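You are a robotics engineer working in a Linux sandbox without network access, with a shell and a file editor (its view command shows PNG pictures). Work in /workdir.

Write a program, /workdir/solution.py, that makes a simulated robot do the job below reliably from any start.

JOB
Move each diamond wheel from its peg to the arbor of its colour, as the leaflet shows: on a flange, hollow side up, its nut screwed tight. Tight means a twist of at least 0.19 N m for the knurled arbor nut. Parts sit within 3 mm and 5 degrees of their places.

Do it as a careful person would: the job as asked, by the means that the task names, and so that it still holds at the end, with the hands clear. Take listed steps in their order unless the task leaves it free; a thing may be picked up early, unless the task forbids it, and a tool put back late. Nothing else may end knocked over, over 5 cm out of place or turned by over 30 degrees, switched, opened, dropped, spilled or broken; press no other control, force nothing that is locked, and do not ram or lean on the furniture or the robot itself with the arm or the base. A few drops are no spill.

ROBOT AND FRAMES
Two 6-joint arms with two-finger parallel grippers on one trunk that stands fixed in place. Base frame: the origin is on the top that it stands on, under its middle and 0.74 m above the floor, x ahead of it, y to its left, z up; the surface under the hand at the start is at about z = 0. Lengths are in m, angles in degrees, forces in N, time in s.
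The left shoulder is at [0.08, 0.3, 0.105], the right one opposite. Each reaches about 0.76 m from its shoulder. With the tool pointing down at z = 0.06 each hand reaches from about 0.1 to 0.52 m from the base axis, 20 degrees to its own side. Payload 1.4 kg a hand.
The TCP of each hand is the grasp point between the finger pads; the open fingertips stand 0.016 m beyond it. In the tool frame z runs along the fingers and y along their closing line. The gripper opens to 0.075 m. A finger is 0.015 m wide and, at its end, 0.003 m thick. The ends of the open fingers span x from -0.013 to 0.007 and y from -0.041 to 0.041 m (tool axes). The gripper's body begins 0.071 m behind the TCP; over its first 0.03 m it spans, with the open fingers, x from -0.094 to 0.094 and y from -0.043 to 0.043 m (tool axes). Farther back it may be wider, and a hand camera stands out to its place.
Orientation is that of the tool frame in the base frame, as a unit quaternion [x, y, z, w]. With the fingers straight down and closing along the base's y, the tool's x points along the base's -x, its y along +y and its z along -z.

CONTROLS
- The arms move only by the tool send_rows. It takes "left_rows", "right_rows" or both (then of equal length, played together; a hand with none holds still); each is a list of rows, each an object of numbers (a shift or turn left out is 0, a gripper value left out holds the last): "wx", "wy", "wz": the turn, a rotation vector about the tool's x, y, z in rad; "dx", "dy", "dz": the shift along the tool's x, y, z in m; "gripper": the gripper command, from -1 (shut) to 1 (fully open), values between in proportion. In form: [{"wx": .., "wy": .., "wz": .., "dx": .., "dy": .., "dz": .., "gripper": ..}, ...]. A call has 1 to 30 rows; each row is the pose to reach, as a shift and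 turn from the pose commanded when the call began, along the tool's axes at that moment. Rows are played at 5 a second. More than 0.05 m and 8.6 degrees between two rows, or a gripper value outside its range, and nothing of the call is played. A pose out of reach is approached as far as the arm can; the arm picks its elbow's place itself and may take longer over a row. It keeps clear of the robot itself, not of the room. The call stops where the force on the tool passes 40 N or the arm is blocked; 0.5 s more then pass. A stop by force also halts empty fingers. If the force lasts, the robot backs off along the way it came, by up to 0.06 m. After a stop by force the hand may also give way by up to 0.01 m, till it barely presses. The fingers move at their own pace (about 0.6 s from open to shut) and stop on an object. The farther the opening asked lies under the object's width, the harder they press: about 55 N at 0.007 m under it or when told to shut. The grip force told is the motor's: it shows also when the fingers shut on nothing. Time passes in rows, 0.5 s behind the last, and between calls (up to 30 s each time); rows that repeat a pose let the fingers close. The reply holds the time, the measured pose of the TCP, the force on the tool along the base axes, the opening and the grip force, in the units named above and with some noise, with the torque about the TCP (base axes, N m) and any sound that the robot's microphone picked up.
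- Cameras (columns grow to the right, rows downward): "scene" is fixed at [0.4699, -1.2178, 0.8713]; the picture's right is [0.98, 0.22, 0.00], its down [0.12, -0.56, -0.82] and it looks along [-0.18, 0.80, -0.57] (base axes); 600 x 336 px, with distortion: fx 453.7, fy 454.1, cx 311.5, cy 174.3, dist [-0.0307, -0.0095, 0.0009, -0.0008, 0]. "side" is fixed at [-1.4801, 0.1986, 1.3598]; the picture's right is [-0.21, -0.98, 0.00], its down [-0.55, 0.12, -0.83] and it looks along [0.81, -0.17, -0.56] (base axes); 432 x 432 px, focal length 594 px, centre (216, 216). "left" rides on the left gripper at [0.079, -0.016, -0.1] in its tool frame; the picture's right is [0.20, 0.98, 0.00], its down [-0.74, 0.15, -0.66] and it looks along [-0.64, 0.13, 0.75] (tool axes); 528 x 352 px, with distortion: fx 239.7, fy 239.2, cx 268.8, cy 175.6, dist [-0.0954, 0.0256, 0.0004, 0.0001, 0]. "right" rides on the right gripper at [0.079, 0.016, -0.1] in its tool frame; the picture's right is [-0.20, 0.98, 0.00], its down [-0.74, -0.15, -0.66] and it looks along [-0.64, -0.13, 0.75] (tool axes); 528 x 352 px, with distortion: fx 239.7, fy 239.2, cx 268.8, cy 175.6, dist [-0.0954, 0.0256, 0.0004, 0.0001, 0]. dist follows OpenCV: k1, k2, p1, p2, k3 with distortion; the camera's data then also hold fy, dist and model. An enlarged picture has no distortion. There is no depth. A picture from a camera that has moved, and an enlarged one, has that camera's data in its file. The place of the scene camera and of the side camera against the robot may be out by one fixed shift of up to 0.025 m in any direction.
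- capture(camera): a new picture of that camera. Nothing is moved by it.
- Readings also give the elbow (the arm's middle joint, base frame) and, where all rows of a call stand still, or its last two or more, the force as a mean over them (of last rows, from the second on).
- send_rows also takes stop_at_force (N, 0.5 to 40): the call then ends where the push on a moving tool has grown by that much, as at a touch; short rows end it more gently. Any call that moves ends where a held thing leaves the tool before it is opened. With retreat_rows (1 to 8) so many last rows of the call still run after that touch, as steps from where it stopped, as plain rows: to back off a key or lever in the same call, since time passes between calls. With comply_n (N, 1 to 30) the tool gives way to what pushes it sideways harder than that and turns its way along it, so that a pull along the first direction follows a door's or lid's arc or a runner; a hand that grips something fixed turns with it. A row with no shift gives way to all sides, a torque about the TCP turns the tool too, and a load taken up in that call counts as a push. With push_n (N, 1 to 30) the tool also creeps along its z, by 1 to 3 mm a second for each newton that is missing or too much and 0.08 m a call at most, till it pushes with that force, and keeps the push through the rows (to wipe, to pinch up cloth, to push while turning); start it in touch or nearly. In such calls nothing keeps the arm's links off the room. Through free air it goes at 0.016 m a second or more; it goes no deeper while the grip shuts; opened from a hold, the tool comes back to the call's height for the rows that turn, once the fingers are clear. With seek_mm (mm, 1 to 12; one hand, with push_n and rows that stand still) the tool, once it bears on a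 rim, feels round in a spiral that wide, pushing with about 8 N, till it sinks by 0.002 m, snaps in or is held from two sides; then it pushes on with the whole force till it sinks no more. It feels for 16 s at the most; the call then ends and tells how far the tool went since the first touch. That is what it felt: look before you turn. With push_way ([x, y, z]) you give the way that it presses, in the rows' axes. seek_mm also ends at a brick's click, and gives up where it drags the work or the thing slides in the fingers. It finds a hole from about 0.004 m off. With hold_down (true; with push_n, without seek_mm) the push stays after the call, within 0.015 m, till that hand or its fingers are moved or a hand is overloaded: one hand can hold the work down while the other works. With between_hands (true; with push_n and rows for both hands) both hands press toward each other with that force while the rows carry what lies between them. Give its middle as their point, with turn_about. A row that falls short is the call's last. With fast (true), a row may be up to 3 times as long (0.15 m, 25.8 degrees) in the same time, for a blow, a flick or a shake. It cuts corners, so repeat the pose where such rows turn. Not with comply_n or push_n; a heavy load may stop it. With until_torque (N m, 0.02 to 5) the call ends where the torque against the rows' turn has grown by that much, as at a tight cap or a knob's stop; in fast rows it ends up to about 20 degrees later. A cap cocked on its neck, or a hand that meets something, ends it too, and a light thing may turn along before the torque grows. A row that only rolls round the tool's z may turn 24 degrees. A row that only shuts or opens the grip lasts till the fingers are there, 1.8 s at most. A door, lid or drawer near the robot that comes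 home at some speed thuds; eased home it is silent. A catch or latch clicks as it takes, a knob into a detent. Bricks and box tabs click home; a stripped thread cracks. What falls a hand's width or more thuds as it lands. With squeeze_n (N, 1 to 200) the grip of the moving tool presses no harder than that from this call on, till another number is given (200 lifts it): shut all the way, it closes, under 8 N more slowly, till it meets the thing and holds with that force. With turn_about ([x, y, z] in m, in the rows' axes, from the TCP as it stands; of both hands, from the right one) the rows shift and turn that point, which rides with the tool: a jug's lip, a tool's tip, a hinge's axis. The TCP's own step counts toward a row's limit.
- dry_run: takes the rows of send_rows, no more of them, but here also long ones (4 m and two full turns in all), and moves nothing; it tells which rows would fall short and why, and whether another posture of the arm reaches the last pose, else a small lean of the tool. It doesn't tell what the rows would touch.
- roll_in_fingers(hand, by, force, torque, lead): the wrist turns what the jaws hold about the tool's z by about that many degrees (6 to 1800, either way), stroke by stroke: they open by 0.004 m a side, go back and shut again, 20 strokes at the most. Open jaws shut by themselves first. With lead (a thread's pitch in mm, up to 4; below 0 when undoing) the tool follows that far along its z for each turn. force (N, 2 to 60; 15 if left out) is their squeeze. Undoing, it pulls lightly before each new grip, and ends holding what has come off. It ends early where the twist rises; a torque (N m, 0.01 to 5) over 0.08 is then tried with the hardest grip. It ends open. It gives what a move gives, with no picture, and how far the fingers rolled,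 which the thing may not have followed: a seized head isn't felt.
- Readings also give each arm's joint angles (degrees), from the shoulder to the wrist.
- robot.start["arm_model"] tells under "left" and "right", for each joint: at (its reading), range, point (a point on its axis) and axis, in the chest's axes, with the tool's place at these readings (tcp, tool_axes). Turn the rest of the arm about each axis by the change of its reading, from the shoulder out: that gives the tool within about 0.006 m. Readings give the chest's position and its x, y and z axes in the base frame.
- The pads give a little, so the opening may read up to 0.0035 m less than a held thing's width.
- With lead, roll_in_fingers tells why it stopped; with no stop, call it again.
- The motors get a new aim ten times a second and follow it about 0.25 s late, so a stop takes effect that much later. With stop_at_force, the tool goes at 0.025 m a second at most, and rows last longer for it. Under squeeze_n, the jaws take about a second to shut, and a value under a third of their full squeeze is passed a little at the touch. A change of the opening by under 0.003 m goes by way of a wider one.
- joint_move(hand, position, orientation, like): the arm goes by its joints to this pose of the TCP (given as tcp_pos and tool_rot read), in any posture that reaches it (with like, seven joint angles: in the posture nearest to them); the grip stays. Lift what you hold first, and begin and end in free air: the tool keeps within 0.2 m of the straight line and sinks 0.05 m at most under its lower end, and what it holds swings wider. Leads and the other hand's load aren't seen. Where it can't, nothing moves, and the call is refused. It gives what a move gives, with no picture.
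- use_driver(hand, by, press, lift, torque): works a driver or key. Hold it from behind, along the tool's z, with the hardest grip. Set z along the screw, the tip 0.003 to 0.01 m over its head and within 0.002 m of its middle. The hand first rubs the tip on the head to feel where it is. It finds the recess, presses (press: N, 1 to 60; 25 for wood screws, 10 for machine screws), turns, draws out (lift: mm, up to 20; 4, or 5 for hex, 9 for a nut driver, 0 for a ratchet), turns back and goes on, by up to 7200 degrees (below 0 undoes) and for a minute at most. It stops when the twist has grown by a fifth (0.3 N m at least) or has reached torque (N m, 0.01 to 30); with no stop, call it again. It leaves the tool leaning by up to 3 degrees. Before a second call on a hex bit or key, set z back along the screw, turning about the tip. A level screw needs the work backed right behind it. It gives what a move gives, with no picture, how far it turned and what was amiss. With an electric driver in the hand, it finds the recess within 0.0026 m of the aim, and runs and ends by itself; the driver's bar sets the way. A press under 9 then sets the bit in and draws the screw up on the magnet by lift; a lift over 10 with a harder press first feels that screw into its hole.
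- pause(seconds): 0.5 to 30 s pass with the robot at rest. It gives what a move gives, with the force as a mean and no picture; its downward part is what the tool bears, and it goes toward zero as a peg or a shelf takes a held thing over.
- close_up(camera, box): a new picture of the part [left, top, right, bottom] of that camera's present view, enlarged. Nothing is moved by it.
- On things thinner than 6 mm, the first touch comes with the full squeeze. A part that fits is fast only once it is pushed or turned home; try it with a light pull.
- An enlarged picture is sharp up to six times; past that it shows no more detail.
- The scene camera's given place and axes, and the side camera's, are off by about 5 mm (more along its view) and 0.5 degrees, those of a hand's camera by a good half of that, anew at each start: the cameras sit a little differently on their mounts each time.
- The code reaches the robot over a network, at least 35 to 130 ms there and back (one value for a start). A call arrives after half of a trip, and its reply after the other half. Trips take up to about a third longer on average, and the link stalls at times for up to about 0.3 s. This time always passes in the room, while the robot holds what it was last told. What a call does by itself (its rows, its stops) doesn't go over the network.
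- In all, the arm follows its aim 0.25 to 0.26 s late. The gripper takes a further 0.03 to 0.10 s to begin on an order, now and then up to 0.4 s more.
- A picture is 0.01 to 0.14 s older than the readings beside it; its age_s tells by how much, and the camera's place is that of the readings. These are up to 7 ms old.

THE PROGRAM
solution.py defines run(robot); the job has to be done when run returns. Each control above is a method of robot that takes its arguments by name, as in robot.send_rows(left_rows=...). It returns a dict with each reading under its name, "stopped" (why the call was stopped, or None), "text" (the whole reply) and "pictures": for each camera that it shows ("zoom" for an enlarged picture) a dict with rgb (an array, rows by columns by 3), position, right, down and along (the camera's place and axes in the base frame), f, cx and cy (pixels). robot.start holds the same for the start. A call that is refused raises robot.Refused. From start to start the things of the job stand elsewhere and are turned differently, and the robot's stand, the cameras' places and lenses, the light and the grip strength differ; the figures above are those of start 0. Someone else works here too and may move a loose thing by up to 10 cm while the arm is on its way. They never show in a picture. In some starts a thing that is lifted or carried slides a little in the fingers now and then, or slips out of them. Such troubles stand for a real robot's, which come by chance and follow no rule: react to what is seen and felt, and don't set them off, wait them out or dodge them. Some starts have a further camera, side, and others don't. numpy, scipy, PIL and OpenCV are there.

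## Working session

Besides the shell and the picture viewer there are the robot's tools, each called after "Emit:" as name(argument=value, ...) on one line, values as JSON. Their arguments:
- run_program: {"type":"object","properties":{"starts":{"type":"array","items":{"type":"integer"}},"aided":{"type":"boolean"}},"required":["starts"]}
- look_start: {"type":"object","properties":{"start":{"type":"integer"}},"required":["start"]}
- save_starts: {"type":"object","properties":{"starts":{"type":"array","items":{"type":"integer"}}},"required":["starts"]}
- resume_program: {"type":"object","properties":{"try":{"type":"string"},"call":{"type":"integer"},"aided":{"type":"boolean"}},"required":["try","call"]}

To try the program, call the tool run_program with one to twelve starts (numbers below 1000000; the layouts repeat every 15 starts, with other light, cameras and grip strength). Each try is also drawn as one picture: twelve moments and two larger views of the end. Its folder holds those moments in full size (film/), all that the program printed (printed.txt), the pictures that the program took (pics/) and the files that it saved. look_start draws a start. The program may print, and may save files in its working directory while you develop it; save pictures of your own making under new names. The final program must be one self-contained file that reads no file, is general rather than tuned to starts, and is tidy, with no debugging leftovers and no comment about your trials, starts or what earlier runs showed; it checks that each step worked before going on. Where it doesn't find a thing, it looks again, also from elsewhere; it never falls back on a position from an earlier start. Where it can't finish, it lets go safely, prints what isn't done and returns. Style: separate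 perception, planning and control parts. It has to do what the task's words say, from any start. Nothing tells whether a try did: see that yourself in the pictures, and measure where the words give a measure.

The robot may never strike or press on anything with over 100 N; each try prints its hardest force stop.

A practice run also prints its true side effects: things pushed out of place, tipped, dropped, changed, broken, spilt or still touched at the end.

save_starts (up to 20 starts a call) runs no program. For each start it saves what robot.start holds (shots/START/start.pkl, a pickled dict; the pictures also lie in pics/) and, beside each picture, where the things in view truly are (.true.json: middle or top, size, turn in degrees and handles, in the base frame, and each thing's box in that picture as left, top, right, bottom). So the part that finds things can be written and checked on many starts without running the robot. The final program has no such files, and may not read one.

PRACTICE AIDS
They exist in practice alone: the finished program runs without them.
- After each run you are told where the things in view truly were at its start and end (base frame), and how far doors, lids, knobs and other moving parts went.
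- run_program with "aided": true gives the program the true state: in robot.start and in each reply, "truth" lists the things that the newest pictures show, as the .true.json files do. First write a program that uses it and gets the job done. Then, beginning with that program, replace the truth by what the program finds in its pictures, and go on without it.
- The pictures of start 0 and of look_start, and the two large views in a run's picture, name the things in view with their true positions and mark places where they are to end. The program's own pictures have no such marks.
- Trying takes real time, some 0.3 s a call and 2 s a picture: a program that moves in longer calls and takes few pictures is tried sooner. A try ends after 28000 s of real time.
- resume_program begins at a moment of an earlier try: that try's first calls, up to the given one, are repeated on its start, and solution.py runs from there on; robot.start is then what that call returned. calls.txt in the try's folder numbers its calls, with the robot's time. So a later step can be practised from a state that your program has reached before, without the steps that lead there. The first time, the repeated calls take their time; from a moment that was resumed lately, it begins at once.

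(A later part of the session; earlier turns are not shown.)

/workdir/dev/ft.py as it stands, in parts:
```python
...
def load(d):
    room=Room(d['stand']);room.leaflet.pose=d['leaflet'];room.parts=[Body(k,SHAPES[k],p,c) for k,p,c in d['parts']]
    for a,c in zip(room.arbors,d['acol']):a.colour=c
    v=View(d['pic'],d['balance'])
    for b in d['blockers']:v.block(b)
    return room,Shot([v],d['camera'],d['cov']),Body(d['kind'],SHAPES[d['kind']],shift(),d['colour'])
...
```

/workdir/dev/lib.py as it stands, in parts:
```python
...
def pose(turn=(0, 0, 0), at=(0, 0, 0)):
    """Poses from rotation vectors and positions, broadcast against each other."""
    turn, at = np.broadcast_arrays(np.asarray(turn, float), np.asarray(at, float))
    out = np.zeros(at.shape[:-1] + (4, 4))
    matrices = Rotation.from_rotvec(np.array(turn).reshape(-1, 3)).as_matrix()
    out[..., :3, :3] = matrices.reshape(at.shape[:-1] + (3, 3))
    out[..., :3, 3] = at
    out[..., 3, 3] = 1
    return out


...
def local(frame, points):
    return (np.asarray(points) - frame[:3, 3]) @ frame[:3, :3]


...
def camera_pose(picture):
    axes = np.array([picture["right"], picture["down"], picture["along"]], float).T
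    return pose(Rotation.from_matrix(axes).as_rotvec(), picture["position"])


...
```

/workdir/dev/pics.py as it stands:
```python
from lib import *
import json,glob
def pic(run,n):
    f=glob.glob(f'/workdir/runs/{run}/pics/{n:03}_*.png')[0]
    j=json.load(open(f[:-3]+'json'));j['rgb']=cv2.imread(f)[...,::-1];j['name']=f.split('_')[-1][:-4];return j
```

```bash
cd /workdir/dev && python - <<'P'
from pics import *
import os
fs=sorted(glob.glob('/workdir/runs/039_start166/pics/*.json'),key=lambda f:int(os.path.basename(f).split('_')[0]))
sel=[]
for f in fs:
    j=json.load(open(f))
    if 'position' not in j:continue
    C=camera_pose(j);p=local(C,np.array((0.02,0,0.01)))
    if p[2]<=0:continue
    im=cv2.imread(f[:-4]+'png');h,w=im.shape[:2]
    u,v=j['f']*p[:2]/p[2]+(j['cx'],j['cy']);r=j['f']*0.11/p[2]
    if r>50 and 0.15*w<u<0.85*w and 0.15*h<v<0.85*h:
        M=np.array([[150/r,0,160-u*150/r],[0,150/r,120-v*150/r]])
        c=cv2.warpAffine(im,M,(320,240));cv2.putText(c,os.path.basename(f)[:-5]+str(C[:2,3].round(2)),(2,14),0,0.45,(0,255,255),1);sel.append(c)
print(len(sel))
sel=sel[:12]+[0*sel[0]]*12
cv2.imwrite('/tmp/m.png',np.vstack([np.hstack(sel[i:i+4]) for i in (0,4,8)]))
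P
```

```text
154
```

View /tmp/m.png

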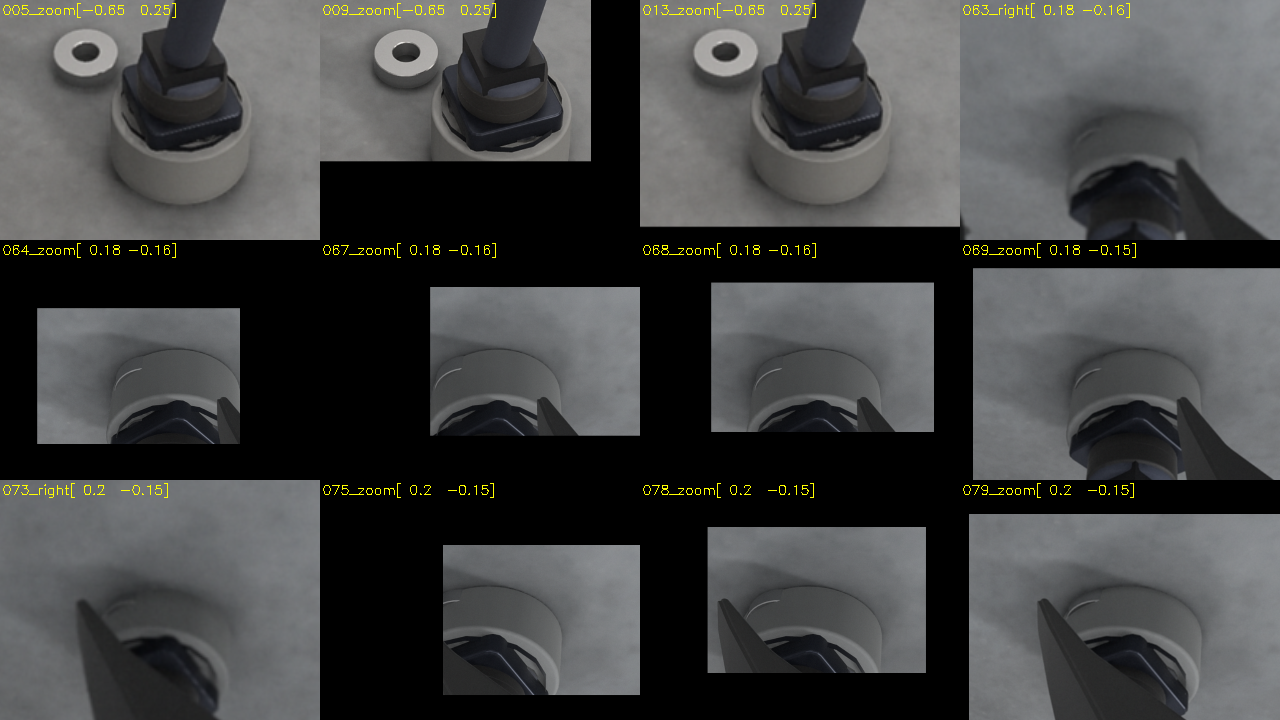

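```bash
cd /workdir/dev && python - <<'P'
from pics import *
import os
fs=sorted(glob.glob('/workdir/runs/039_start164/pics/*_right.png'),key=lambda f:int(os.path.basename(f).split('_')[0]))
print(len(fs),[os.path.basename(f)[:3] for f in fs])
sel=[]
for f in fs[-40:-16]:
    c=cv2.resize(cv2.imread(f)[:250,80:455],(240,160),interpolation=cv2.INTER_AREA);cv2.putText(c,os.path.basename(f)[:3],(2,14),0,0.5,(0,255,255),1);sel.append(c)
cv2.imwrite('/tmp/m.png',np.vstack([np.hstack(sel[i:i+6]) for i in (0,6,12,18)]))
P
```

```text
64 ['000', '071', '077', '081', '087', '091', '096', '101', '108', '118', '121', '131', '138', '160', '164', '176', '182', '195', '200', '206', '216', '219', '231', '237', '248', '251', '260', '266', '278', '286', '294', '301', '313', '316', '325', '330', '336', '353', '373', '387', '392', '399', '410', '415', '420', '431', '434', '443', '448', '457', '460', '469', '518', '523', '533', '536', '546', '595', '600', '611', '614', '631', '641', '698']
```

View /tmp/m.png

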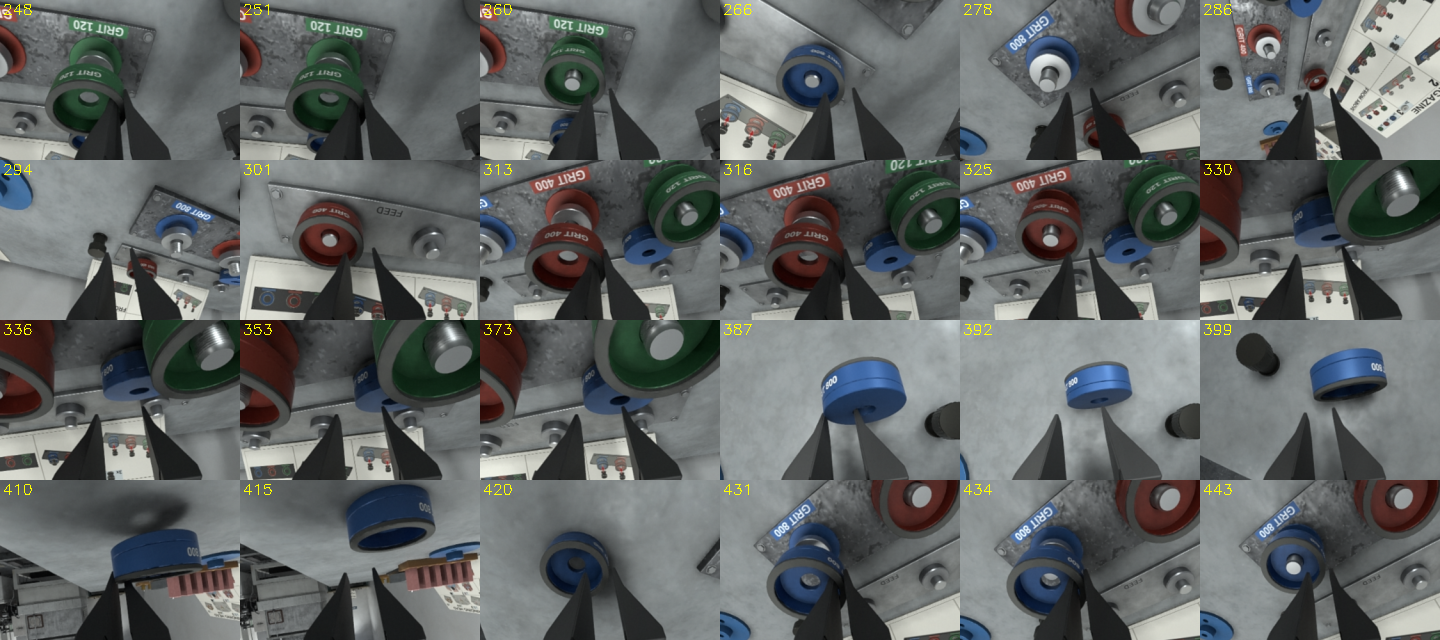

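```bash
cd /workdir && md5sum solution.py runs/039_start174/solution.py && grep -c "left the tool" runs/039_*/printed.txt | tr '\n' ' '; grep -l "Not done" runs/039_*/printed.txt
```

```text
4c1fd1fc15e6b77288c69851e09149c2  solution.py
4c1fd1fc15e6b77288c69851e09149c2  runs/039_start174/solution.py
runs/039_start160/printed.txt:0 runs/039_start161/printed.txt:0 runs/039_start162/printed.txt:0 runs/039_start163/printed.txt:1 runs/039_start164/printed.txt:1 runs/039_start165/printed.txt:0 runs/039_start166/printed.txt:0 runs/039_start167/printed.txt:1 runs/039_start168/printed.txt:0 runs/039_start169/printed.txt:0 runs/039_start172/printed.txt:2 runs/039_start174/printed.txt:0 runs/039_start166/printed.txt
```

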